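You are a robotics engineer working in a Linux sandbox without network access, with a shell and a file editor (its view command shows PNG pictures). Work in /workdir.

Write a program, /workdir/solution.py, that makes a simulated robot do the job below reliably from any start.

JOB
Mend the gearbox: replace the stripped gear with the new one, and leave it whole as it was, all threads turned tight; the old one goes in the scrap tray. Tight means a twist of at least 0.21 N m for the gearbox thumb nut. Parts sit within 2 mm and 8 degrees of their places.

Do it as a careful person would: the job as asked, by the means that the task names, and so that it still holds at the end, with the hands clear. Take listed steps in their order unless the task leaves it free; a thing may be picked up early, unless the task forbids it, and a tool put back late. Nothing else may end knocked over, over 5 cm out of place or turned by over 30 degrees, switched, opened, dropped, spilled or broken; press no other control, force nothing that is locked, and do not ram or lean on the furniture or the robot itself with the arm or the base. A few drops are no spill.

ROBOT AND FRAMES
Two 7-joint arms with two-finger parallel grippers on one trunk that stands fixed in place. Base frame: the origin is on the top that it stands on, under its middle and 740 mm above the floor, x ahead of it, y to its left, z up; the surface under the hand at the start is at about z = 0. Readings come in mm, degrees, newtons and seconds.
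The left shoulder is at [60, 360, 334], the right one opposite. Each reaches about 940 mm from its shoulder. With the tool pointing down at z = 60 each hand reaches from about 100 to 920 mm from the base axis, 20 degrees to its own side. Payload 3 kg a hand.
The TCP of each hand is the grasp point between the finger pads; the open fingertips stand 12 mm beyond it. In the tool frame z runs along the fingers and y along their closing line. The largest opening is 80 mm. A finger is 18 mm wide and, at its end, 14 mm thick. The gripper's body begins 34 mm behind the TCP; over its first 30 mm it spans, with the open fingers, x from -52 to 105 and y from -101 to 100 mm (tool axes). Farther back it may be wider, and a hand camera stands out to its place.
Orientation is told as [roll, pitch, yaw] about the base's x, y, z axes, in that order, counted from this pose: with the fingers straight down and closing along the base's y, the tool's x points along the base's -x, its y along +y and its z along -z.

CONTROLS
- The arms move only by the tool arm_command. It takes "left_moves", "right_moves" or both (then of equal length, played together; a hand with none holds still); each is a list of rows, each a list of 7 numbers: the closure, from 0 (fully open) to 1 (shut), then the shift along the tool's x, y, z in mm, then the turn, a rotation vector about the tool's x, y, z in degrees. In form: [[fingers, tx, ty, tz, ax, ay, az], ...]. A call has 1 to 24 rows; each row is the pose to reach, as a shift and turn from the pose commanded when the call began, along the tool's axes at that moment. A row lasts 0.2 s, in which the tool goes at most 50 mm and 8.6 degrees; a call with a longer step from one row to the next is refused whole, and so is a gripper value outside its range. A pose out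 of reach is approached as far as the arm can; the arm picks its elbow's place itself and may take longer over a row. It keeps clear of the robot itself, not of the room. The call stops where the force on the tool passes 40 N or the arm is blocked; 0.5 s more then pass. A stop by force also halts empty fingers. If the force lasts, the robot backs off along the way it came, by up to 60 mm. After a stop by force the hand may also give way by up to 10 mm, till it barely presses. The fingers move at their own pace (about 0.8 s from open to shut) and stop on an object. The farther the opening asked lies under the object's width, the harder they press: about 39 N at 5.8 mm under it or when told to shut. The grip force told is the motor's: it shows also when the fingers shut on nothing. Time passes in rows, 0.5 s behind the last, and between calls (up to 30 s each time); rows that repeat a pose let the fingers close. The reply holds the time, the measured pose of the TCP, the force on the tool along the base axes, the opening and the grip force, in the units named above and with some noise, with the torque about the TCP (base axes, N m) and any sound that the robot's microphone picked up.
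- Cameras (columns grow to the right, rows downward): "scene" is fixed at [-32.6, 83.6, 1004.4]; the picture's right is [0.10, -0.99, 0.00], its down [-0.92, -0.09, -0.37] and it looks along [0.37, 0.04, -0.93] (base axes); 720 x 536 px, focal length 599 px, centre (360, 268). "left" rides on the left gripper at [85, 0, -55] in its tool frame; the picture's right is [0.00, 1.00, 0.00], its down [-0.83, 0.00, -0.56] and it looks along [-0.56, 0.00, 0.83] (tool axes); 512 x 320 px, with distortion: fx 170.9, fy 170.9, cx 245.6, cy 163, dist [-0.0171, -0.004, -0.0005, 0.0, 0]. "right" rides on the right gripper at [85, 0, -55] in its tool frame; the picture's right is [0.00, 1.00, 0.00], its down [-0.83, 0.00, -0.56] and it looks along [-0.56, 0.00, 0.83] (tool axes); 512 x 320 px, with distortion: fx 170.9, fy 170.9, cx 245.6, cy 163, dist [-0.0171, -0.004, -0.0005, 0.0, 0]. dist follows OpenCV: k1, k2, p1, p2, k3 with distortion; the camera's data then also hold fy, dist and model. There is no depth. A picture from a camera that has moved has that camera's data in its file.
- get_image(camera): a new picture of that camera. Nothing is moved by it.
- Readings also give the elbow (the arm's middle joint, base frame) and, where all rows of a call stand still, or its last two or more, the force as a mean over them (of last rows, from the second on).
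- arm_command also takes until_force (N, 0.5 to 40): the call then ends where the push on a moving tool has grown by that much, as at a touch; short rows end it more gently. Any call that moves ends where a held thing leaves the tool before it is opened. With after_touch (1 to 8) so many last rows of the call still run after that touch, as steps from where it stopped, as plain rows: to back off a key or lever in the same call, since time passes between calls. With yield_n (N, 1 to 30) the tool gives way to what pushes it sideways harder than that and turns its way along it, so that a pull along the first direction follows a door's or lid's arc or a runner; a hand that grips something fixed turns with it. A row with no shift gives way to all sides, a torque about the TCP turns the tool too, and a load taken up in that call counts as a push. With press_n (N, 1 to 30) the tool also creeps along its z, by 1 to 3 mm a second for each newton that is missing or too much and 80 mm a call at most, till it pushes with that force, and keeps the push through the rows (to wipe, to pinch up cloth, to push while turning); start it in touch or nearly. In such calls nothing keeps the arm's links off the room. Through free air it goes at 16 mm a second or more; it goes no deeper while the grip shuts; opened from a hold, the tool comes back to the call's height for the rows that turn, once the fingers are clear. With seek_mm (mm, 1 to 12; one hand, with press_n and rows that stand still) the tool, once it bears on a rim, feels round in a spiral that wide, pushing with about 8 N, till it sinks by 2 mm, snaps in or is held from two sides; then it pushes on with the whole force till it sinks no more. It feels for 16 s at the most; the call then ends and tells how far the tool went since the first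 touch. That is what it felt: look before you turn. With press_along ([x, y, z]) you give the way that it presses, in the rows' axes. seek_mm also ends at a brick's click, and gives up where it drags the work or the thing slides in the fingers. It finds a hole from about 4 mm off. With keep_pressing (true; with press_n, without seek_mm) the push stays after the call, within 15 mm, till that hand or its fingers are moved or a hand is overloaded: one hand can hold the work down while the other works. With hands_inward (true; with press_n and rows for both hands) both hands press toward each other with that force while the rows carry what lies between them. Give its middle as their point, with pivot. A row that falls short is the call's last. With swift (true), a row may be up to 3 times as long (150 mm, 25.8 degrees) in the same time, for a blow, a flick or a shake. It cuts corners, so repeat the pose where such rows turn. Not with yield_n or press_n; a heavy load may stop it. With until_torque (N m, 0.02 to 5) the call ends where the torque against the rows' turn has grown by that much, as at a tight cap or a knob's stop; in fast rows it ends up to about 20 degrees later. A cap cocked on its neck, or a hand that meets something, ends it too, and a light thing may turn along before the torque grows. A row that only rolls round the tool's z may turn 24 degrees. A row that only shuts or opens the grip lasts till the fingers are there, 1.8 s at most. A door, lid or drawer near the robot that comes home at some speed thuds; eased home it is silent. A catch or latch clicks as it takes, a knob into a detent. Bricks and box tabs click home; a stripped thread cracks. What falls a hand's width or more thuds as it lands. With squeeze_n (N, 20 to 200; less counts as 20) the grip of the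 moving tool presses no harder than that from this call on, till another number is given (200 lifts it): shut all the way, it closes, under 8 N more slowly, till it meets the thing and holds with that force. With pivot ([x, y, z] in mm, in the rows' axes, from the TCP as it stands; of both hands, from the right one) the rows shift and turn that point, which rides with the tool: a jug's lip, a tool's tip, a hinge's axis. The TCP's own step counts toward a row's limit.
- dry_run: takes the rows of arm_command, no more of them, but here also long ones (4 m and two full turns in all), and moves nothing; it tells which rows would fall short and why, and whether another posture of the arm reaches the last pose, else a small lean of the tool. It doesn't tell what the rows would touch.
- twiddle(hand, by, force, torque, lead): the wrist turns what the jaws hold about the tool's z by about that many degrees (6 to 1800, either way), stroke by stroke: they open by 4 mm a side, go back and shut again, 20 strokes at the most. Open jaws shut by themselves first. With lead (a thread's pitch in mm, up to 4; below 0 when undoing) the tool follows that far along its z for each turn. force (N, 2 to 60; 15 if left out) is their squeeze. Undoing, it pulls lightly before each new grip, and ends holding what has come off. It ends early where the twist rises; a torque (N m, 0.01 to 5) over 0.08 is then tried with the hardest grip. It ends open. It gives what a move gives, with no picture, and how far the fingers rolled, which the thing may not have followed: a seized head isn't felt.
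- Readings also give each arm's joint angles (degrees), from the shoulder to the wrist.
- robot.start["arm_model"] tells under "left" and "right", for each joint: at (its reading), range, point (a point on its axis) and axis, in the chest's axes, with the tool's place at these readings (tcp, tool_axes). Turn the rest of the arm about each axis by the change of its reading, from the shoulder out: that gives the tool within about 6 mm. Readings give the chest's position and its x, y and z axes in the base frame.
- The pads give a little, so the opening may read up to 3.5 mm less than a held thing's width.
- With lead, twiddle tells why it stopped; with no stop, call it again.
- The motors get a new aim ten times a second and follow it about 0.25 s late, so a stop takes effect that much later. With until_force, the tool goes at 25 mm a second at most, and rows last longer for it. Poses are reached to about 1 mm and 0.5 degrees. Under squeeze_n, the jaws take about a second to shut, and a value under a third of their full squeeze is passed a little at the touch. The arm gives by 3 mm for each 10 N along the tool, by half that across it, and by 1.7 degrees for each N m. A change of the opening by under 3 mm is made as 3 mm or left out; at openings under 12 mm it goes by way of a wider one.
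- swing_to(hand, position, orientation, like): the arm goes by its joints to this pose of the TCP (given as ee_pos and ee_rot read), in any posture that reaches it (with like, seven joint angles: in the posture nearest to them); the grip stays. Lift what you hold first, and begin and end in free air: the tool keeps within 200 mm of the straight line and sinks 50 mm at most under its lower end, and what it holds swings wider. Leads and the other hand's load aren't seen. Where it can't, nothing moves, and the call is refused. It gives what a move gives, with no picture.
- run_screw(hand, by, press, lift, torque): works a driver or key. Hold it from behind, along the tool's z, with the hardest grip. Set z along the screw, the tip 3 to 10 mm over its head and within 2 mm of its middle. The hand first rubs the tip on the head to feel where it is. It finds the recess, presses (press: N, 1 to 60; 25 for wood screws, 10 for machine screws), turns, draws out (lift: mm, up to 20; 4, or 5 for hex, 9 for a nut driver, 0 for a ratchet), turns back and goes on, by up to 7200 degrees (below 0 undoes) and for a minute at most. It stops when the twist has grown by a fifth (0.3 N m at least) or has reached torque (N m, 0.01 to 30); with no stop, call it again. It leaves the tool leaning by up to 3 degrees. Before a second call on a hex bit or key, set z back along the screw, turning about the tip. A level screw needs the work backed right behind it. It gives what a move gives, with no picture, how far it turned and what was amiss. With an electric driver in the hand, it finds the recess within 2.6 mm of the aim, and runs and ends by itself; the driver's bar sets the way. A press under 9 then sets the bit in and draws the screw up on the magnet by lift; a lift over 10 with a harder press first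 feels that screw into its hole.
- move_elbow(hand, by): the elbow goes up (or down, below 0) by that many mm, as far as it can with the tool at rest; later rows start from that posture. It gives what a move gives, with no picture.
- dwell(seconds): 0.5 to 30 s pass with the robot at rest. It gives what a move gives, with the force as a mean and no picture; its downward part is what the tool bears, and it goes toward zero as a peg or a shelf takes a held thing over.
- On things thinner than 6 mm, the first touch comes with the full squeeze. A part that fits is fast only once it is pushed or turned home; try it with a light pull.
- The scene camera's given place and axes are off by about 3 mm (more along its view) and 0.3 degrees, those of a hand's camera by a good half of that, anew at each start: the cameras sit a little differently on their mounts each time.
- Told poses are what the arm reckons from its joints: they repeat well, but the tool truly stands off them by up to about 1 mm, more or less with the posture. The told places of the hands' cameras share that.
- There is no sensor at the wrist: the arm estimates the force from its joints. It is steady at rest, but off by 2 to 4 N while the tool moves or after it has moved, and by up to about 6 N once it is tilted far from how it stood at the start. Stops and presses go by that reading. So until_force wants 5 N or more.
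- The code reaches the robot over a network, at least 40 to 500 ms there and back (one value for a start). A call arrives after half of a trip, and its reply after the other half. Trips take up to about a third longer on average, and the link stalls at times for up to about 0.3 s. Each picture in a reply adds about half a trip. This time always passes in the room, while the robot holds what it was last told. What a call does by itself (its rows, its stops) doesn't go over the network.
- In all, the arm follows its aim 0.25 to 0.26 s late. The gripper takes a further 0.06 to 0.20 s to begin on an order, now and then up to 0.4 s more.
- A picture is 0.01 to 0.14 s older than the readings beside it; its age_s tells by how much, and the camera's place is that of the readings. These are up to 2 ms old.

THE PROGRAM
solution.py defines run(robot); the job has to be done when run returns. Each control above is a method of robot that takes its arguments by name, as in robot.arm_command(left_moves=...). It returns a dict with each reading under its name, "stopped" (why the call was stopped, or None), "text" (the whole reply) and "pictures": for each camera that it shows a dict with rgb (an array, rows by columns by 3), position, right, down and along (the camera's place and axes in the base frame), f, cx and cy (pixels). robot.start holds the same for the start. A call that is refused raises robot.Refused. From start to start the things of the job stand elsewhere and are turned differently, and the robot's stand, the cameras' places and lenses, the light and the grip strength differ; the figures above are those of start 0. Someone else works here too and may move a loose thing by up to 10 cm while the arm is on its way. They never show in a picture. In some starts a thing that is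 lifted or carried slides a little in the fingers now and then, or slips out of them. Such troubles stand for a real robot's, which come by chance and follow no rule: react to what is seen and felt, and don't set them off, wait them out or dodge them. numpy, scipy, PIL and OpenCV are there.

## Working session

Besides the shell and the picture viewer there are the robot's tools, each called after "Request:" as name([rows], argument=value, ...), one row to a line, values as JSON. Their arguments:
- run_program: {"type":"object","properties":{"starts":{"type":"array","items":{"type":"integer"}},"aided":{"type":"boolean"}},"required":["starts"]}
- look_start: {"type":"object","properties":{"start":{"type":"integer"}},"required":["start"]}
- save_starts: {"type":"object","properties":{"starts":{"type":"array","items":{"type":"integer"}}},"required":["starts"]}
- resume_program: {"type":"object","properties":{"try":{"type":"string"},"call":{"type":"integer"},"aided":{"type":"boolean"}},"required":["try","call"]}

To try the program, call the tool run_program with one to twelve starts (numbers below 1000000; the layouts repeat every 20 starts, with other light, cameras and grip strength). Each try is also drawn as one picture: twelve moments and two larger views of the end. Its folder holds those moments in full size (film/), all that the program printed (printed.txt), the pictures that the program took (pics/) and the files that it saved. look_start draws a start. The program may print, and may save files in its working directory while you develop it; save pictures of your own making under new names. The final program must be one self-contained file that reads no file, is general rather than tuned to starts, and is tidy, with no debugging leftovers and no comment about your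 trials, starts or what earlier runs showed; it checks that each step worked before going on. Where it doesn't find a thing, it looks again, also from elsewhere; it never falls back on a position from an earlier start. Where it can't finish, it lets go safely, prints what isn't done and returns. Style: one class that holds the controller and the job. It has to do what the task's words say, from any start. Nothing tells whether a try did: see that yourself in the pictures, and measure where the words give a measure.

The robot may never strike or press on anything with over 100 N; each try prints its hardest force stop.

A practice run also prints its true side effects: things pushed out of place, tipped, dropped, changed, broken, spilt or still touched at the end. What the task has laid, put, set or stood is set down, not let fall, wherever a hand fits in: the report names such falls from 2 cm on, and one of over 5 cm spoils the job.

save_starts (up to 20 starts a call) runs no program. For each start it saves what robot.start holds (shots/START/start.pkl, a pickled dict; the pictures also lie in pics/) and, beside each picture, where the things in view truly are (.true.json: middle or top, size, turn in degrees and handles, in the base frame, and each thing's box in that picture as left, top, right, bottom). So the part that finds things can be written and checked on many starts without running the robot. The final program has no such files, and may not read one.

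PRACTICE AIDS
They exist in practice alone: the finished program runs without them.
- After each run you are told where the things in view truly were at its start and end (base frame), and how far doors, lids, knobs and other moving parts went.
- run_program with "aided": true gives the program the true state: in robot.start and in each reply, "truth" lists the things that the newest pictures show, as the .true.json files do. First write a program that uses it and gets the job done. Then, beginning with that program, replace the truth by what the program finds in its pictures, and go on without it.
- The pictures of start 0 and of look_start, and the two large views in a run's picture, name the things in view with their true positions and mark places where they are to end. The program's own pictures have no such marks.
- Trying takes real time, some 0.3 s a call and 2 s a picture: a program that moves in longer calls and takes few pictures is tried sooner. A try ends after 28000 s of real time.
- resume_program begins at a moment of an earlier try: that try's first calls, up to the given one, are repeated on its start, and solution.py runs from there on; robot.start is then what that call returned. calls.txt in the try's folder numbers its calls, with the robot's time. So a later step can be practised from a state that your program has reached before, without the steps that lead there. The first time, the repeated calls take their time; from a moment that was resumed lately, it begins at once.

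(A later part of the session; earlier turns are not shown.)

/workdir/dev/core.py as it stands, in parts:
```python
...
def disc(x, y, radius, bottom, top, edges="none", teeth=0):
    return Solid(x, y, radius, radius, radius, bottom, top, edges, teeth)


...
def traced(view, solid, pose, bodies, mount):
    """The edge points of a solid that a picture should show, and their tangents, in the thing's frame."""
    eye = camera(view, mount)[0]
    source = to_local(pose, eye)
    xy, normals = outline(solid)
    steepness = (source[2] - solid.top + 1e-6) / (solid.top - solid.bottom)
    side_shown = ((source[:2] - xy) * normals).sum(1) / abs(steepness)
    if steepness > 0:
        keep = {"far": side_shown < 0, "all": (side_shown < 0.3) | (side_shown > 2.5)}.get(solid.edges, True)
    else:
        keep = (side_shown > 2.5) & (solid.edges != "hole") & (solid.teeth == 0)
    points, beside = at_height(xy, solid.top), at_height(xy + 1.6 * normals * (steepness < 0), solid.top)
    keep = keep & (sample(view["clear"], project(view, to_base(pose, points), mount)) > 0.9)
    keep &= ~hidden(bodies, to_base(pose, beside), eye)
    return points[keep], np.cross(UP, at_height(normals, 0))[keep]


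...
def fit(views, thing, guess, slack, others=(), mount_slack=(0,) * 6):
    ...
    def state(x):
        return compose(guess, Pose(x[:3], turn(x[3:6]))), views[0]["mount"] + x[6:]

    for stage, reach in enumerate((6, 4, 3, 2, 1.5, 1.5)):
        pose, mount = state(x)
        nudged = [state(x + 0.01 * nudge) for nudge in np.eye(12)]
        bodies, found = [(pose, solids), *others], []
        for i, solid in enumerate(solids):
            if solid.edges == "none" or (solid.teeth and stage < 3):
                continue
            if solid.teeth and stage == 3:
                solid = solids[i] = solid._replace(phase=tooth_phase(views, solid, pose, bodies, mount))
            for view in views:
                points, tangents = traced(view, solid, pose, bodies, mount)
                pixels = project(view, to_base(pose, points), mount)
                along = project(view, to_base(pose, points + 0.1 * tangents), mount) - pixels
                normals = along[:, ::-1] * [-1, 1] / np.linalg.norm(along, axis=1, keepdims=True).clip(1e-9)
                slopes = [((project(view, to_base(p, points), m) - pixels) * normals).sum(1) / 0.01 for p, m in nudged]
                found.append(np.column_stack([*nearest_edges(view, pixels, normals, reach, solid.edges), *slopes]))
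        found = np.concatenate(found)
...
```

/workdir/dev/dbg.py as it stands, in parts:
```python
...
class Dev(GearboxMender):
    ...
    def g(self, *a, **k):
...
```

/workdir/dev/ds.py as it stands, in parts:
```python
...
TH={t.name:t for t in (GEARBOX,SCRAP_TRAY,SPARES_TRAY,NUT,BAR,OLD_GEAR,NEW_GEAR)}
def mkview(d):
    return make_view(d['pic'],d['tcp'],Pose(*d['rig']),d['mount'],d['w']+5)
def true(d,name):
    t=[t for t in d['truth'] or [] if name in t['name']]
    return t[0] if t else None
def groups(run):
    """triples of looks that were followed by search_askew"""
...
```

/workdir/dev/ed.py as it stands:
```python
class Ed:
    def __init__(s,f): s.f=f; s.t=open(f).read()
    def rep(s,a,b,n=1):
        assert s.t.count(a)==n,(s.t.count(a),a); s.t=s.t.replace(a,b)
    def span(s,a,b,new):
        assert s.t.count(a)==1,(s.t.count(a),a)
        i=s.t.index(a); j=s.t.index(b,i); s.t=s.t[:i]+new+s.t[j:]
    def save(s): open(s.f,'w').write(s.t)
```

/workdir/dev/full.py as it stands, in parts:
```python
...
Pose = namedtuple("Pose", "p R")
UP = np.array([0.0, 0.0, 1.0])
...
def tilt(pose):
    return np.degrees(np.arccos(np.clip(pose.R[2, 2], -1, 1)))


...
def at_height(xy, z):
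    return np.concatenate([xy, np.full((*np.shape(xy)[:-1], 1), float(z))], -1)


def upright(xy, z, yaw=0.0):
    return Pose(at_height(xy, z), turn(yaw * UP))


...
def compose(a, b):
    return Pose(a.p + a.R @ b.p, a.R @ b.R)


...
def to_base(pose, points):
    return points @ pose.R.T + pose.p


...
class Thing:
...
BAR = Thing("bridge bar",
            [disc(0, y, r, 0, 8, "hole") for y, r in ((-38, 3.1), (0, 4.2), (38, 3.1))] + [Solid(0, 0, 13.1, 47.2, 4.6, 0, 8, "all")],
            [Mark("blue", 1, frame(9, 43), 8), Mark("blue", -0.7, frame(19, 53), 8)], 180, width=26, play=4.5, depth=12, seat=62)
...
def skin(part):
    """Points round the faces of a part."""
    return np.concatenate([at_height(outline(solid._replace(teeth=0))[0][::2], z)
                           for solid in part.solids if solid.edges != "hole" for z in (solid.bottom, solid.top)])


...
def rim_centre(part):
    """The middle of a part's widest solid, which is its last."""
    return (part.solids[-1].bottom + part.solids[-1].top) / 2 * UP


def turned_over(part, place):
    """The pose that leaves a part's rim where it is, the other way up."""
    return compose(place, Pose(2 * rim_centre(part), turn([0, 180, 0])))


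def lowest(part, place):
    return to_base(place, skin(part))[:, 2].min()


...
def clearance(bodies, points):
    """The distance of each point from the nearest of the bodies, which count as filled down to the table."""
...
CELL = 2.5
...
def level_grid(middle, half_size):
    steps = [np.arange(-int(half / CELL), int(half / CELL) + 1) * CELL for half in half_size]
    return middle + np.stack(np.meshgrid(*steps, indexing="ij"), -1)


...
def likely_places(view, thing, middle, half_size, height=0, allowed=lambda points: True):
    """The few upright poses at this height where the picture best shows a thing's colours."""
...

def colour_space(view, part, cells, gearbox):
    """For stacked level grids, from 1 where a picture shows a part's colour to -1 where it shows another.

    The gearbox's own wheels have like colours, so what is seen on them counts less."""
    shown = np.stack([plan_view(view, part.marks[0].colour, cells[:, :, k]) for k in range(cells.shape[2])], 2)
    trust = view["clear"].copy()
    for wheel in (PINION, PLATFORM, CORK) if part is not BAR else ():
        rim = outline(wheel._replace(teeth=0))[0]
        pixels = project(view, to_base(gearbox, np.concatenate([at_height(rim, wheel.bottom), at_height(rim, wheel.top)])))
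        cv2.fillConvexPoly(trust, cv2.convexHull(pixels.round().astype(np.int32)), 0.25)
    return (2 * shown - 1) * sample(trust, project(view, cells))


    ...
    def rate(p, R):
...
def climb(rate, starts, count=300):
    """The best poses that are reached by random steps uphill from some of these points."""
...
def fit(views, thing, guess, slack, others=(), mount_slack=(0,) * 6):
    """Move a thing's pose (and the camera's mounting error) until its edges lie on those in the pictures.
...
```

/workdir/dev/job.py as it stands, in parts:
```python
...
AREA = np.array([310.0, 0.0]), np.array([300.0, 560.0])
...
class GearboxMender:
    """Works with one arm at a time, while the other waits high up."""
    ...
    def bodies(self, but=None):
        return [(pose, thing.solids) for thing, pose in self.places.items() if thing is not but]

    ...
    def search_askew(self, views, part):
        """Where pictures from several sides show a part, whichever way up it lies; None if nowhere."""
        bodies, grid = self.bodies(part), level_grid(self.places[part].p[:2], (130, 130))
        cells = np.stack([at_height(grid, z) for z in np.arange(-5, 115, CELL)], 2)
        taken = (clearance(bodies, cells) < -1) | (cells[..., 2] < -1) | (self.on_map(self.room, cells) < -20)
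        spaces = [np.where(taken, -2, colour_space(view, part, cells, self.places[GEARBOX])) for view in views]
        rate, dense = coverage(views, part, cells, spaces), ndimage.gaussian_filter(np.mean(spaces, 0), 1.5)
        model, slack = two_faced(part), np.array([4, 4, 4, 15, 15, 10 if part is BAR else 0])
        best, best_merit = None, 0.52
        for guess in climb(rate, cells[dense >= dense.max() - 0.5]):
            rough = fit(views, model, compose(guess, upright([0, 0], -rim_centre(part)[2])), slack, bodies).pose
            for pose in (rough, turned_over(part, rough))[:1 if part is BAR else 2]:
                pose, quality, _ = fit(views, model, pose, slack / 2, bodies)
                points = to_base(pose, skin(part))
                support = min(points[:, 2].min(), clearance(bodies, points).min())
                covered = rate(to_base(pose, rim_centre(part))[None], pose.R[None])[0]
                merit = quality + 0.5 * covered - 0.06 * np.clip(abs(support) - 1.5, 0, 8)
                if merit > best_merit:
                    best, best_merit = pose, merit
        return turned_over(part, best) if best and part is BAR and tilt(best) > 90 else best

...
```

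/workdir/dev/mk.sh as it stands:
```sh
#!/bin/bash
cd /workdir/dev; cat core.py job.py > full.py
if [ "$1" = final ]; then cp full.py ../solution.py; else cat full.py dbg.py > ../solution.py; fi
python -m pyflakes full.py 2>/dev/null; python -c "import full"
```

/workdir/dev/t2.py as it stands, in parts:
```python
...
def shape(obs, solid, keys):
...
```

```bash
cd /workdir/dev; cp core.py core_v21.py; cp job.py job_v21.py; python - <<'E'
from ed import Ed
e=Ed('job.py')
e.rep('''        best, best_merit = None, 0.52
        for guess in climb(rate, cells[dense >= dense.max() - 0.5]):
            rough = fit(views, model, compose(guess, upright([0, 0], -rim_centre(part)[2])), slack, bodies).pose
            for pose in (rough, turned_over(part, rough))[:1 if part is BAR else 2]:
                pose, quality, _ = fit(views, model, pose, slack / 2, bodies)
                points = to_base(pose, skin(part))
                support = min(points[:, 2].min(), clearance(bodies, points).min())
                covered = rate(to_base(pose, rim_centre(part))[None], pose.R[None])[0]
                merit = quality + 0.5 * covered - 0.06 * np.clip(abs(support) - 1.5, 0, 8)
                if merit > best_merit:
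                    best, best_merit = pose, merit
''','''        guesses = [(pose, slack / 4) for pose in lying_flat(views[0], part, middle, (130, 130))]
        for guess in climb(rate, cells[dense >= dense.max() - 0.5]):
            rough = fit(views, model, compose(guess, upright([0, 0], -rim_centre(part)[2])), slack, bodies).pose
            guesses += [(rough, slack / 2), (turned_over(part, rough), slack / 2)][:1 if part is BAR else 2]
        best, best_merit = None, 0.52
        for guess in guesses:
            pose, quality, _ = fit(views, model, *guess, bodies)
            points = to_base(pose, skin(part))
            support = min(points[:, 2].min(), clearance(bodies, points).min())
            covered = rate(to_base(pose, rim_centre(part))[None], pose.R[None])[0]
            merit = quality + 0.5 * covered - 0.06 * np.clip(abs(support) - 1.5, 0, 8)
            if merit > best_merit:
                best, best_merit = pose, merit
''')
e.rep('''        bodies, grid = self.bodies(part), level_grid(self.places[part].p[:2], (130, 130))
        cells = np.stack([at_height(grid, z) for z in np.arange(-5, 115, CELL)], 2)
''','''        bodies, middle = self.bodies(part), self.places[part].p[:2]
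        cells = np.stack([at_height(level_grid(middle, (130, 130)), z) for z in np.arange(-5, 115, CELL)], 2)
''')
e.save()
e=Ed('core.py')
e.rep('''def colour_space(''','''def lying_flat(view, part, middle, half_size):
    """The likely poses of a part that lies flat on the table or in a tray, either way up."""
    overhang = skin(part)[:, 2].max() - 2 * rim_centre(part)[2]
    return ([pose for _, pose in likely_places(view, part, middle, half_size, 2)]
            + [turned_over(part, pose) for _, pose in likely_places(view, part, middle, half_size, 2 + overhang)])


def colour_space(''')
e.save()
E
./mk.sh; cat > t23.py <<'E'
from ds import *
import full,time,sys
from multiprocessing import Pool
LOG=[]
_fit=full.fit
def fit2(*a,**k):
    r=_fit(*a,**k); LOG.append((r,a[3][3])); return r
full.fit=fit2
_cv=full.coverage
SC=[]
def cv_(*a):
    r=_cv(*a); SC[:]=[r]; return r
full.coverage=cv_
def stub(d):
    m=GearboxMender.__new__(GearboxMender); m.places={TH[k]:Pose(*v) for k,v in d['places'].items()}
    m.room=m.open_table=np.full(level_grid(*AREA).shape[:2],100.); m.hand=d['hand']; m.in_doubt=True; m.tried_grips=[]; m.held=None
    return m
def one(g):
    run,name,ds=g; part=TH[name]; m=stub(ds[-1]); t=time.time(); LOG.clear()
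    p=m.search_askew([mkview(d) for d in ds],part)
    T=next((true(d,name) for d in ds[::-1] if true(d,name)),None); mid=skin(part)[:,2].max()/2*UP
    q=[f.quality for f,_ in LOG if p is not None and f.pose is p]
    err=''
    if T and p is not None:
        e=np.linalg.norm(to_base(p,mid)-T['centre']); dt=abs(tilt(p)-T['tilt']); dt=min(dt,abs(180-dt)) if part is BAR else dt
        err='e %.1f dt %.0f'%(e,dt)+(' BAD' if e>4 or dt>10 else '')
    elif T: err='dist %.0f'%np.linalg.norm(m.places[part].p[:2]-T['centre'][:2])
    o=f"{run} {name} {ds[-1]['n']} T {T and (T['centre'],T['tilt'])} -> "+(f"{to_base(p,mid)} tilt {tilt(p):.0f} q {np.round(q,2).tolist()}" if p else 'None')+' %.0fs '%(time.time()-t)+err
    if V:
        rows=[(SC[0](to_base(f.pose,rim_centre(part))[None],f.pose.R[None])[0],f,s) for f,s in LOG if s<15]
        for sc,f,s in sorted(rows,key=lambda r:-r[0]/2-r[1].quality)[:5]: o+=f"\n      s {s} sc {sc:.2f} q {f.quality:.2f} tilt {tilt(f.pose):.0f} {to_base(f.pose,mid)} low {lowest(part,f.pose):.1f}"
    return o
V='-v' in sys.argv
if __name__=='__main__':
    G=[]
    for a in sys.argv[1:]:
        if a=='-v': continue
        r,*ns=a.split(':'); G+=[g for g in groups(r) if not ns or str(g[2][-1]['n']) in ns]
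    with Pool(2) as p:
        for o in p.imap(one,G): print(o)
E
python t23.py -v 020_start0:237:245:283:314:328:350 020_start13:103:122:172:180:228:259:329 020_start5:103:129:153:197:221 021_start28:110:122
```

```text
020_start0 stripped gear 237 T ([364.0, 202.0, 11.0], 180) -> [364.7 200.5  11.6] tilt 178 q [0.62] 12s e 1.7 dt 2
      s 3.75 sc 0.18 q 0.62 tilt 178 [364.7 200.5  11.6] low 0.2
      s 7.5 sc 0.32 q 0.29 tilt 98 [370.  196.   18.7] low -6.8
      s 7.5 sc 0.19 q 0.28 tilt 140 [363.6 200.4  10.2] low -5.8
      s 7.5 sc 0.33 q 0.18 tilt 119 [368.5 201.   13.6] low -8.6
      s 7.5 sc 0.22 q 0.24 tilt 76 [358.3 205.7  22. ] low -5.9
020_start0 stripped gear 245 T ([364.0, 202.0, 11.0], 180) -> [364.5 200.1  11.8] tilt 177 q [0.57] 12s e 2.1 dt 3
      s 3.75 sc 0.76 q 0.57 tilt 177 [364.5 200.1  11.8] low 0.2
      s 7.5 sc 1.03 q 0.25 tilt 154 [367.7 202.4   8.2] low -6.8
      s 7.5 sc 0.86 q 0.27 tilt 149 [366.5 201.5   8.6] low -6.9
      s 7.5 sc 0.87 q 0.24 tilt 130 [366.7 202.4   9.5] low -9.8
      s 7.5 sc 0.87 q 0.19 tilt 160 [363.7 207.9   6. ] low -8.4
020_start0 stripped gear 283 T ([289.0, 216.0, 11.0], 180) -> [288.4 213.9  12.3] tilt 176 q [0.49] 11s e 2.5 dt 4
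      s 3.75 sc 0.90 q 0.49 tilt 176 [288.4 213.9  12.3] low 0.4
      s 7.5 sc 1.11 q 0.29 tilt 154 [289.3 217.5   9.7] low -5.3
      s 7.5 sc 1.15 q 0.25 tilt 149 [292.5 215.6   9.6] low -6.0
      s 7.5 sc 1.10 q 0.24 tilt 141 [289.6 214.9   8. ] low -8.0
      s 7.5 sc 0.95 q 0.30 tilt 160 [289.6 218.7   5.1] low -9.2
020_start0 stripped gear 314 T ([290.0, 332.0, 15.0], 180) -> [290.9 330.2  13.8] tilt 180 q [0.7] 11s e 2.3 dt 0
      s 3.75 sc 1.13 q 0.70 tilt 180 [290.9 330.2  13.8] low 2.7
      s 7.5 sc 1.17 q 0.29 tilt 156 [289.1 333.3  11.9] low -2.9
      s 7.5 sc 1.10 q 0.32 tilt 136 [290.3 331.4  16.8] low -0.6
      s 7.5 sc 1.21 q 0.24 tilt 173 [293.  334.4  14.7] low 2.5
      s 7.5 sc 1.15 q 0.25 tilt 151 [289.7 329.1  12.5] low -2.9
020_start0 new gear 328 T ([250.0, -165.0, 15.0], 0) -> [ 251.  -165.8   14.9] tilt 1 q [0.82] 13s e 1.3 dt 1
      s 3.75 sc 0.30 q 0.82 tilt 1 [ 251.  -165.8   14.9] low 3.4
      s 7.5 sc 1.03 q 0.06 tilt 154 [ 218.9 -131.4   16.1] low 1.0
      s 7.5 sc 0.98 q 0.07 tilt 152 [ 224.4 -127.1   11.5] low -3.7
      s 7.5 sc 0.95 q 0.07 tilt 157 [ 226.4 -132.5   19.5] low 4.8
      s 7.5 sc 0.97 q 0.05 tilt 144 [ 213.7 -123.2   12.4] low -3.4
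020_start0 new gear 350 T ([250.0, -165.0, 15.0], 0) -> None 13s dist 150
      s 7.5 sc 0.89 q 0.09 tilt 139 [ 352.  -253.9   30.6] low 14.2
      s 7.5 sc 0.94 q 0.06 tilt 166 [ 321.7 -221.    89.9] low 76.4
      s 7.5 sc 0.87 q 0.08 tilt 162 [ 352.9 -260.6   18.1] low 3.9
      s 7.5 sc 0.92 q 0.04 tilt 162 [ 309.8 -220.3   80.9] low 66.7
      s 7.5 sc 0.86 q 0.06 tilt 159 [ 318.4 -225.6   93.7] low 79.1
020_start13 stripped gear 103 T ([239.0, 69.0, 11.0], 0) -> None 11s dist 68
      s 7.5 sc 0.31 q 0.35 tilt 96 [239.6  71.8  23. ] low -2.7
      s 7.5 sc 0.25 q 0.30 tilt 61 [241.4  77.   18.5] low -9.5
      s 7.5 sc 0.29 q 0.24 tilt 109 [247.5  74.    8.6] low -15.7
      s 7.5 sc 0.29 q 0.24 tilt 94 [242.1  76.3  22.8] low -3.1
      s 7.5 sc 0.33 q 0.22 tilt 130 [246.2  76.9  14.4] low -5.0
020_start13 stripped gear 122 T ([239.0, 69.0, 11.0], 0) -> [238.8  71.1  11. ] tilt 0 q [0.78] 11s e 2.1 dt 0
      s 3.75 sc 0.56 q 0.78 tilt 0 [238.8  71.1  11. ] low -0.2
      s 7.5 sc 0.77 q 0.36 tilt 150 [238.6  65.   10.3] low -5.2
      s 7.5 sc 0.75 q 0.33 tilt 147 [237.6  66.1  10.4] low -5.2
      s 7.5 sc 0.68 q 0.34 tilt 135 [241.2  70.6  13.6] low -4.2
      s 7.5 sc 0.75 q 0.28 tilt 149 [243.1  69.9   8.6] low -6.9
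020_start13 new gear 172 T ([292.0, 49.0, 11.0], 180) -> None 11s dist 112
      s 7.5 sc 0.62 q 0.17 tilt 123 [290.1  53.8  13.4] low -7.7
      s 7.5 sc 0.47 q 0.23 tilt 134 [294.9  44.5  19.5] low 1.4
      s 7.5 sc 0.57 q 0.15 tilt 121 [294.3  50.4  15.8] low -6.1
      s 7.5 sc 0.38 q 0.23 tilt 66 [285.7  40.9  21.3] low -6.9
      s 7.5 sc 0.43 q 0.20 tilt 52 [285.1  49.3  25.6] low -1.6
020_start13 new gear 180 T ([292.0, 49.0, 11.0], 180) -> [289.9  51.4  11.9] tilt 179 q [0.33] 13s e 3.3 dt 1
      s 7.5 sc 1.21 q 0.26 tilt 144 [292.8  48.8  11.2] low -4.6
      s 3.75 sc 1.06 q 0.33 tilt 179 [289.9  51.4  11.9] low 0.7
      s 7.5 sc 1.22 q 0.14 tilt 157 [291.2  46.2  10. ] low -4.8
      s 7.5 sc 0.89 q 0.26 tilt 13 [290.4  42.5  24.6] low 8.0
      s 3.75 sc 0.90 q 0.25 tilt 4 [292.2  48.   13.1] low 0.1
020_start13 new gear 228 T ([341.0, -203.0, 11.0], 180) -> [ 343.4 -201.6   11.9] tilt 180 q [0.31] 13s e 2.9 dt 0
      s 3.75 sc 1.15 q 0.31 tilt 180 [ 343.4 -201.6   11.9] low 0.9
      s 7.5 sc 0.94 q 0.25 tilt 20 [ 336.1 -197.9   22.5] low 3.3
      s 3.75 sc 0.91 q 0.24 tilt 2 [ 340.  -203.2   13. ] low 1.0
      s 7.5 sc 0.97 q 0.21 tilt 16 [ 338.4 -209.3   24.6] low 6.8
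      s 7.5 sc 1.12 q 0.12 tilt 155 [ 339.1 -204.8   12.2] low -2.7
020_start13 new gear 259 T ([337.0, -196.0, 11.0], 180) -> [ 339.5 -195.    11.5] tilt 180 q [0.32] 13s e 2.7 dt 0
      s 3.75 sc 1.21 q 0.32 tilt 180 [ 339.5 -195.    11.5] low 0.5
      s 7.5 sc 1.15 q 0.22 tilt 159 [ 336.9 -198.6    8.7] low -5.8
      s 7.5 sc 1.20 q 0.11 tilt 145 [ 338.6 -198.3   10.4] low -5.4
      s 7.5 sc 1.17 q 0.11 tilt 151 [ 334.3 -195.9   10.7] low -4.6
      s 7.5 sc 0.92 q 0.23 tilt 18 [ 336.  -202.7   24.7] low 6.0
020_start13 new gear 329 T ([329.0, -226.0, 11.0], 180) -> [ 331.6 -224.3   11.4] tilt 179 q [0.33] 13s e 3.2 dt 1
      s 3.75 sc 1.13 q 0.33 tilt 179 [ 331.6 -224.3   11.4] low 0.3
      s 7.5 sc 1.21 q 0.12 tilt 143 [ 328.8 -225.8   10.5] low -5.3
      s 3.75 sc 0.87 q 0.27 tilt 5 [ 327.6 -226.5   13.1] low 0.0
      s 7.5 sc 1.04 q 0.14 tilt 178 [ 329.3 -234.9   12. ] low 0.5
      s 7.5 sc 1.03 q 0.12 tilt 142 [ 327.9 -225.9    9.1] low -6.8
020_start5 stripped gear 103 T ([411.0, 109.0, 11.0], 0) -> [412.6 107.9  13. ] tilt 2 q [0.73] 11s e 2.8 dt 2
      s 7.5 sc 0.60 q 0.73 tilt 2 [412.6 107.9  13. ] low 1.2
      s 3.75 sc 0.56 q 0.73 tilt 0 [412.2 107.7  13.3] low 2.2
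      s 7.5 sc 0.56 q 0.73 tilt 1 [412.2 107.9  13.3] low 2.0
      s 7.5 sc 0.57 q 0.70 tilt 3 [412.1 108.4  13.1] low 1.0
      s 7.5 sc 0.49 q 0.61 tilt 3 [411.1 106.9  14.9] low 2.7
020_start5 stripped gear 129 T ([190.0, 160.0, 11.0], 0) -> [190.6 160.4  12.5] tilt 1 q [0.79] 13s e 1.7 dt 1
      s 3.75 sc 0.49 q 0.79 tilt 1 [190.6 160.4  12.5] low 1.3
      s 7.5 sc 0.76 q 0.35 tilt 150 [186.7 159.8   8. ] low -7.4
      s 7.5 sc 0.73 q 0.35 tilt 144 [188.3 158.3  10.8] low -5.0
      s 7.5 sc 0.81 q 0.29 tilt 136 [196.9 159.2   9. ] low -8.4
      s 7.5 sc 0.76 q 0.29 tilt 143 [195.1 152.7  13.8] low -2.0
020_start5 stripped gear 153 T ([367.0, 224.0, 15.0], 0) -> [366.1 224.6  15.6] tilt 1 q [0.84] 13s e 1.3 dt 1
      s 3.75 sc 0.71 q 0.84 tilt 1 [366.1 224.6  15.6] low 4.3
      s 7.5 sc 0.98 q 0.32 tilt 146 [363.6 223.7  13.1] low -2.6
      s 7.5 sc 0.85 q 0.31 tilt 153 [362.  220.1  13.6] low -1.6
      s 7.5 sc 0.90 q 0.27 tilt 143 [368.6 220.7  13.8] low -2.1
      s 7.5 sc 0.79 q 0.29 tilt 10 [371.1 228.5  14.8] low -0.5
020_start5 new gear 197 T ([300.0, -215.0, 15.0], 0) -> [ 299.9 -215.4   15.3] tilt 1 q [0.98] 15s e 0.5 dt 1
      s 3.75 sc 0.34 q 0.98 tilt 1 [ 299.9 -215.4   15.3] low 4.1
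      s 7.5 sc 1.06 q 0.04 tilt 145 [ 273.7 -172.5   12.2] low -3.6
      s 7.5 sc 1.02 q 0.06 tilt 154 [ 265.9 -173.9   16. ] low 1.0
      s 7.5 sc 0.91 q 0.09 tilt 161 [ 268.2 -179.5   26.2] low 11.9
      s 7.5 sc 0.90 q 0.04 tilt 158 [ 266.4 -172.9   27.7] low 13.1
020_start5 new gear 221 T ([300.0, -215.0, 15.0], 0) -> [ 300.2 -215.8   14.1] tilt 1 q [0.92] 15s e 1.3 dt 1
      s 3.75 sc 0.20 q 0.92 tilt 1 [ 300.2 -215.8   14.1] low 2.7
      s 7.5 sc 0.77 q 0.07 tilt 137 [ 258.5 -163.4   15.3] low -1.7
      s 7.5 sc 0.42 q 0.25 tilt 93 [ 270.  -160.2   18.4] low -7.5
      s 7.5 sc 0.41 q 0.22 tilt 75 [ 264.6 -156.    15.7] low -12.2
      s 7.5 sc 0.54 q 0.14 tilt 78 [ 269.2 -158.2   33.3] low 5.5
021_start28 new gear 110 T None -> [ 311.  -233.8   13.9] tilt 1 q [0.93] 15s 
      s 3.75 sc 0.30 q 0.93 tilt 1 [ 311.  -233.8   13.9] low 2.5
      s 7.5 sc 1.15 q 0.03 tilt 144 [ 271.2 -129.6   13.4] low -2.4
      s 7.5 sc 1.16 q 0.02 tilt 150 [ 267.2 -133.9   13.3] low -2.2
      s 7.5 sc 1.08 q 0.02 tilt 154 [ 266.4 -132.5   17.7] low 2.7
      s 7.5 sc 1.01 q 0.04 tilt 166 [ 263.6 -133.9   11.5] low -2.0
021_start28 new gear 122 T None -> [ 310.8 -232.9   14.6] tilt 0 q [0.97] 15s 
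      s 3.75 sc 0.50 q 0.97 tilt 0 [ 310.8 -232.9   14.6] low 3.4
      s 7.5 sc 1.01 q 0.02 tilt 169 [ 310.5 -166.9   63.4] low 50.4
      s 7.5 sc 0.91 q 0.05 tilt 166 [ 303.  -177.9   72.7] low 59.2
      s 7.5 sc 0.96 q 0.02 tilt 162 [ 298.4 -164.    53.5] low 39.4
      s 7.5 sc 0.62 q 0.19 tilt 44 [ 292.3 -242.4   45.5] low 19.5
```

```bash
cd /workdir/dev; python - <<'E'
from ed import Ed
e=Ed('core.py')
e.rep('''    return points[keep], np.cross(UP, at_height(normals, 0))[keep]
''','''    return points[keep], np.cross(np.copysign(UP, source[2] - solid.top), at_height(normals, 0))[keep]
''')
e.rep('''            if solid.edges == "none" or (solid.teeth and stage < 3):
                continue
            if solid.teeth and stage == 3:
''','''            if solid.edges == "none" or (solid.teeth and stage < 3 and slack[3] < 5):
                continue
            if solid.teeth and stage < 3:
                solid = solid._replace(teeth=0, **dict.fromkeys(("half_x", "half_y", "corner"), solid.corner - 1.5))
            elif solid.teeth and stage == 3:
''')
e.save()
E
./mk.sh; python t23.py -v 020_start0:245:283:314 020_start13:103:122:172:180:228:259:329 020_start5:129
```

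```text
020_start0 stripped gear 245 T ([364.0, 202.0, 11.0], 180) -> [364.1 200.7  10.2] tilt 179 q [0.82] 15s e 1.5 dt 1
      s 7.5 sc 0.81 q 0.82 tilt 179 [364.1 200.7  10.2] low -1.0
      s 7.5 sc 0.79 q 0.80 tilt 179 [364.2 200.8  10.4] low -0.7
      s 7.5 sc 0.76 q 0.81 tilt 178 [364.  200.9  10.1] low -1.3
      s 7.5 sc 0.76 q 0.80 tilt 179 [364.2 200.8  10.3] low -0.8
      s 3.75 sc 0.77 q 0.78 tilt 179 [364.3 200.5  11. ] low -0.1
020_start0 stripped gear 283 T ([289.0, 216.0, 11.0], 180) -> [288.7 214.5  10.6] tilt 178 q [0.81] 15s e 1.5 dt 2
      s 7.5 sc 0.99 q 0.81 tilt 178 [288.7 214.5  10.6] low -0.7
      s 7.5 sc 0.93 q 0.81 tilt 179 [289.  214.7  10.5] low -0.7
      s 7.5 sc 0.96 q 0.78 tilt 178 [289.1 214.9  10.2] low -1.2
      s 7.5 sc 0.86 q 0.82 tilt 178 [288.8 214.5  10.4] low -0.9
      s 3.75 sc 0.88 q 0.80 tilt 180 [289.  214.5  11. ] low 0.0
020_start0 stripped gear 314 T ([290.0, 332.0, 15.0], 180) -> [290.8 330.2  13.8] tilt 180 q [0.82] 15s e 2.3 dt 0
      s 3.75 sc 1.13 q 0.82 tilt 180 [290.8 330.2  13.8] low 2.8
      s 7.5 sc 1.10 q 0.83 tilt 178 [291.2 330.   14.2] low 2.8
      s 7.5 sc 1.12 q 0.78 tilt 176 [290.4 330.1  13.6] low 1.8
      s 7.5 sc 1.16 q 0.69 tilt 176 [290.3 330.4  13.3] low 1.5
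      s 7.5 sc 1.19 q 0.60 tilt 174 [289.5 330.7  12.1] low -0.1
020_start13 stripped gear 103 T ([239.0, 69.0, 11.0], 0) -> None 15s dist 68
      s 7.5 sc 0.42 q 0.28 tilt 131 [242.1  76.4   9.8] low -9.0
      s 7.5 sc 0.42 q 0.26 tilt 127 [245.4  72.3  11. ] low -9.1
      s 7.5 sc 0.39 q 0.23 tilt 111 [239.8  72.3  14.9] low -9.1
      s 7.5 sc 0.35 q 0.24 tilt 99 [240.7  73.5  20. ] low -5.5
      s 7.5 sc 0.19 q 0.32 tilt 128 [244.1  67.3   5.5] low -14.4
020_start13 stripped gear 122 T ([239.0, 69.0, 11.0], 0) -> [239.1  71.3  10.4] tilt 1 q [0.8] 15s e 2.4 dt 1
      s 7.5 sc 0.58 q 0.80 tilt 1 [239.1  71.3  10.4] low -1.1
      s 3.75 sc 0.56 q 0.78 tilt 0 [238.8  71.1  11. ] low -0.2
      s 7.5 sc 0.51 q 0.80 tilt 1 [239.   71.3  10.5] low -1.0
      s 7.5 sc 0.51 q 0.79 tilt 1 [239.1  71.3  10.4] low -1.1
      s 7.5 sc 0.61 q 0.64 tilt 179 [238.7  71.3  -1.3] low -12.6
020_start13 new gear 172 T ([292.0, 49.0, 11.0], 180) -> [292.   49.1  12.3] tilt 179 q [0.91] 16s e 1.3 dt 1
      s 7.5 sc 0.64 q 0.91 tilt 179 [292.   49.1  12.3] low 1.0
      s 7.5 sc 0.56 q 0.94 tilt 179 [292.3  49.1  12.1] low 1.0
      s 7.5 sc 0.58 q 0.93 tilt 179 [292.2  49.1  12.2] low 1.0
      s 7.5 sc 0.52 q 0.93 tilt 179 [292.2  48.9  12.4] low 1.3
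      s 7.5 sc 0.35 q 0.61 tilt 1 [292.3  48.9  24.2] low 12.7
020_start13 new gear 180 T ([292.0, 49.0, 11.0], 180) -> [292.   48.9  11.3] tilt 179 q [0.97] 17s e 0.3 dt 1
      s 7.5 sc 1.24 q 0.97 tilt 179 [292.   48.9  11.3] low 0.2
      s 7.5 sc 1.26 q 0.96 tilt 179 [292.1  49.   11.5] low 0.2
      s 7.5 sc 1.25 q 0.96 tilt 179 [292.   48.8  11.3] low 0.2
      s 3.75 sc 1.22 q 0.96 tilt 180 [291.9  49.   11.7] low 0.6
      s 7.5 sc 1.20 q 0.97 tilt 179 [292.   48.9  11.3] low 0.2
020_start13 new gear 228 T ([341.0, -203.0, 11.0], 180) -> [ 340.4 -202.8   11.4] tilt 180 q [0.97] 17s e 0.7 dt 0
      s 7.5 sc 1.29 q 0.97 tilt 180 [ 340.4 -202.8   11.4] low 0.4
      s 7.5 sc 1.28 q 0.97 tilt 180 [ 340.4 -202.8   11.4] low 0.4
      s 7.5 sc 1.29 q 0.96 tilt 179 [ 340.6 -202.9   11.5] low 0.3
      s 3.75 sc 1.29 q 0.96 tilt 180 [ 340.4 -202.8   11.6] low 0.6
      s 7.5 sc 1.28 q 0.96 tilt 179 [ 340.5 -203.    11.3] low 0.1
020_start13 new gear 259 T ([337.0, -196.0, 11.0], 180) -> [ 336.3 -195.8   11.1] tilt 179 q [0.94] 16s e 0.8 dt 1
      s 7.5 sc 1.29 q 0.94 tilt 179 [ 336.3 -195.8   11.1] low 0.0
      s 7.5 sc 1.27 q 0.95 tilt 179 [ 336.3 -195.8   11.2] low 0.1
      s 7.5 sc 1.26 q 0.94 tilt 180 [ 336.4 -195.7   11.2] low 0.2
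      s 7.5 sc 1.29 q 0.93 tilt 179 [ 336.3 -195.8   11.3] low 0.1
      s 7.5 sc 1.30 q 0.92 tilt 179 [ 336.2 -195.8   11.2] low -0.1
020_start13 new gear 329 T ([329.0, -226.0, 11.0], 180) -> [ 328.8 -225.9   11.2] tilt 179 q [0.96] 16s e 0.3 dt 1
      s 7.5 sc 1.28 q 0.96 tilt 179 [ 328.8 -225.9   11.2] low -0.0
      s 7.5 sc 1.25 q 0.96 tilt 179 [ 328.8 -225.9   11.1] low -0.1
      s 7.5 sc 1.20 q 0.97 tilt 179 [ 328.8 -225.9   11.1] low -0.1
      s 7.5 sc 1.20 q 0.97 tilt 179 [ 328.8 -225.9   11.2] low -0.0
      s 3.75 sc 1.22 q 0.95 tilt 179 [ 328.9 -225.7   11.5] low 0.4
020_start5 stripped gear 129 T ([190.0, 160.0, 11.0], 0) -> [190.5 160.6  12.2] tilt 0 q [0.81] 13s e 1.5 dt 0
      s 7.5 sc 0.49 q 0.81 tilt 0 [190.5 160.6  12.2] low 1.1
      s 7.5 sc 0.49 q 0.79 tilt 0 [190.5 160.6  12.3] low 1.2
      s 3.75 sc 0.49 q 0.79 tilt 1 [190.6 160.4  12.5] low 1.3
      s 7.5 sc 0.74 q 0.66 tilt 177 [190.8 160.   -0.4] low -12.0
      s 7.5 sc 0.73 q 0.63 tilt 179 [190.5 160.3   0.1] low -11.2
```

```bash
cd /workdir/dev; python - <<'E'
from ed import Ed
e=Ed('core.py')
e.rep('''            if solid.edges == "none" or (solid.teeth and stage < 3 and slack[3] < 5):
                continue
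            if solid.teeth and stage < 3:
                solid = solid._replace(teeth=0, **dict.fromkeys(("half_x", "half_y", "corner"), solid.corner - 1.5))
''','''            if solid.edges == "none":
                continue
            if solid.teeth and stage < 3:
                solid = disc(solid.x, solid.y, solid.corner - 1.5, solid.bottom, solid.top, solid.edges)
''')
e.save()
E
./mk.sh; R=$(cd ../runs; for d in 01[89]_* 020_* 021_*; do ls $d/look*.pkl >/dev/null 2>&1 && echo $d; done); echo $R; (python t23.py $R > /tmp/all23.txt 2>&1 &) ; sleep 1
```

```text
018_start0 018_start13 018_start3 018_start5 019_start0 019_start13 019_start3 019_start5 020_start0 020_start13 020_start2 020_start5 021_start24 021_start28 021_start35 021_start39 021_start44
```

```bash
cd /workdir/dev; n=$(grep -n "MISHAP" ../runs/021_start28/log.txt | sed -n 3p | cut -d: -f1); sed -n "$((n-12)),\$p" ../runs/021_start28/log.txt | grep -v "fit new gear 3" | cut -c1-330 | head -50
```

```text
> survey new gear
   #165 t436 r n17  [349.8 -50.4 330.6] [0.3, 20.1, 0.4] F [-0.1, 0.5, 0.7] Tz -0.02 w 31.0 Ey -336 
   #166 look right w 31.0 tcp [349.8, -50.4, 330.6]
      fit gearbox 1 q 0.72 [256.4  92.7  -0. ] yaw 72.1 tilt 0.0 | from [257.5  92.5   0. ] yaw 70.0 tilt 0.0
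      fit new gear 1 q 0.71 [ 309.7 -236.4    1.9] yaw 2.2 tilt 0.3 | from [ 310.  -237.5    2. ] yaw 0.0 tilt 0.0
      fit new gear 1 q 0.13 [ 413.7 -122.4    2.2] yaw -3.8 tilt 0.1 | from [ 412.5 -122.5    2. ] yaw 0.0 tilt 0.0
      fit new gear 1 q 0.14 [ 413.7 -255.2    2.2] yaw -1.9 tilt 0.1 | from [ 412.5 -255.     2. ] yaw 0.0 tilt 0.0
      fit new gear 1 q 0.20 [ 250.  -261.4    1.9] yaw -7.4 tilt 0.5 | from [ 252.5 -262.5    2. ] yaw 0.0 tilt 0.0
   #167 t442 r swing_to  [ 540.3 -328.9  570. ] [0.2, 0.1, 0.1] F [-0.9, 0.6, 0.9] Tz 0.13 w 31.0 Ey -357 
   #168 t447 l n22  [ 206.9 -267.   147.8] [0.0, -0.1, -60.2] F [1.0, 0.2, -1.4] Tz -0.04 w 37.5 Ey 156  left hand out of reach, approached as far as the arm can: row 22 (row 22: the arm would meet the other arm; short by 18.0 mm and 1.0 degrees)
   #169 t448 l n7  [ 207.2 -266.8  147.9] [-0.1, -0.2, -60.2] F [1.1, 0.2, -1.5] Tz -0.05 w 37.5 Ey 156  left hand out of reach, approached as far as the arm can: row 1 (row 1: the arm would meet the other arm; short by 40.0 mm and 2.0 degrees)
!! MISHAP the hand did not get where it was sent
> bring new gear gearbox
> locate new gear
> survey new gear
   #170 t451 l n13  [349.3  50.4 329.7] [-0.4, 20.0, 0.3] F [2.1, -0.1, -1.1] Tz 0.02 w 37.5 Ey 334 
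   #171 look left w 37.5 tcp [349.3, 50.4, 329.7]
      fit gearbox 1 q 0.67 [254.5  95.2   0. ] yaw 72.3 tilt 0.0 | from [255.  95.   0.] yaw 75.0 tilt 0.0
      fit new gear 1 q 0.74 [ 309.2 -236.4    1.7] yaw 2.5 tilt 0.8 | from [ 310.  -237.5    2. ] yaw 0.0 tilt 0.0
      fit new gear 1 q 0.12 [ 417.2 -122.6    2.7] yaw 6.1 tilt 0.6 | from [ 412.5 -122.5    2. ] yaw 0.0 tilt 0.0
      fit new gear 1 q 0.12 [ 415.8 -252.3    3.4] yaw 7.4 tilt 0.3 | from [ 412.5 -250.     2. ] yaw 0.0 tilt 0.0
      fit new gear 1 q 0.14 [ 251.2 -263.8    2.5] yaw -2.6 tilt 0.3 | from [ 252.5 -262.5    2. ] yaw 0.0 tilt 0.0
   #172 t457 l n19  [ 204.2 -263.   141.1] [0.3, 0.2, -51.0] F [0.8, -1.1, -0.7] Tz -0.15 w 37.5 Ey 155  left hand out of reach, approached as far as the arm can: row 13 (row 13: the arm would meet the other arm; short by 17.0 mm and 2.0 degrees)
!! MISHAP the hand did not get where it was sent
> bring new gear gearbox
> locate new gear
> survey new gear
   #173 t460 l n13  [349.8  51.3 329.4] [-0.1, 20.0, 0.2] F [3.1, 0.6, -2.0] Tz 0.1 w 37.5 Ey 334 
   #174 look left w 37.5 tcp [349.8, 51.3, 329.4]
      fit gearbox 1 q 0.64 [254.1  95.1   0. ] yaw 72.6 tilt 0.0 | from [255.  95.   0.] yaw 75.0 tilt 0.0
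      fit new gear 1 q 0.76 [ 308.8 -236.4    1.9] yaw 2.4 tilt 0.8 | from [ 307.5 -237.5    2. ] yaw 0.0 tilt 0.0
      fit new gear 1 q 0.12 [ 417.1 -122.     2.6] yaw 6.2 tilt 0.6 | from [ 412.5 -122.5    2. ] yaw 0.0 tilt 0.0
      fit new gear 1 q 0.19 [ 417.  -260.     1.9] yaw 3.7 tilt 0.1 | from [ 417.5 -260.     2. ] yaw 0.0 tilt 0.0
      fit new gear 1 q 0.20 [ 252.6 -263.4    2.3] yaw -0.7 tilt 0.4 | from [ 252.5 -262.5    2. ] yaw 0.0 tilt 0.0
   #175 t466 l n14  [ 164.8 -141.3  120.7] [0.1, 0.3, -101.5] F [1.8, -0.6, -0.7] Tz -0.21 w 37.5 Ey 216 
   #176 look left w 37.5 tcp [164.8, -141.3, 120.7]
   #177 t470 l n12  [ 170.6 -135.9  119.8] [-0.2, 0.2, -5.3] F [1.8, 0.8, -0.6] Tz -0.02 w 37.5 Ey 212 
   #178 look left w 37.5 tcp [170.6, -135.9, 119.8]
   #179 t475 l n22  [ 120.8 -136.8  119.7] [0.1, 0.1, -171.5] F [1.7, 1.2, -0.6] Tz -0.21 w 37.5 Ey 220 
   #180 look left w 37.5 tcp [120.8, -136.8, 119.7]
> search_askew new gear
> survey new gear
   #181 t489 l n22  [350.1  45.7 314.2] [-1.4, 18.2, -7.4] F [1.6, 1.7, 0.5] Tz 0.03 w 37.5 Ey 318 
   #182 t490 l n1  [350.2  50.4 329.8] [0.0, 20.1, 0.1] F [1.6, -0.2, 0.3] Tz -0.13 w 37.5 Ey 319 
   #183 look left w 37.5 tcp [350.2, 50.4, 329.8]
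      fit gearbox 1 q 0.65 [254.8  95.2   0. ] yaw 72.3 tilt 0.0 | from [255.  95.   0.] yaw 75.0 tilt 0.0
      fit new gear 1 q 0.72 [ 309.6 -236.4    1.8] yaw 2.1 tilt 0.6 | from [ 310.  -237.5    2. ] yaw 0.0 tilt 0.0
      fit new gear 1 q 0.14 [ 417.  -122.6    2.7] yaw 7.5 tilt 0.5 | from [ 412.5 -122.5    2. ] yaw 0.0 tilt 0.0
      fit new gear 1 q 0.16 [ 413.3 -249.1    3.1] yaw 0.1 tilt 0.3 | from [ 410.  -247.5    2. ] yaw 0.0 tilt 0.0
      fit new gear 1 q 0.01 [  82.2 -230.6    2.3] yaw 2.2 tilt 0.0 | from [  82.5 -230.     2. ] yaw 0.0 tilt 0.0
```

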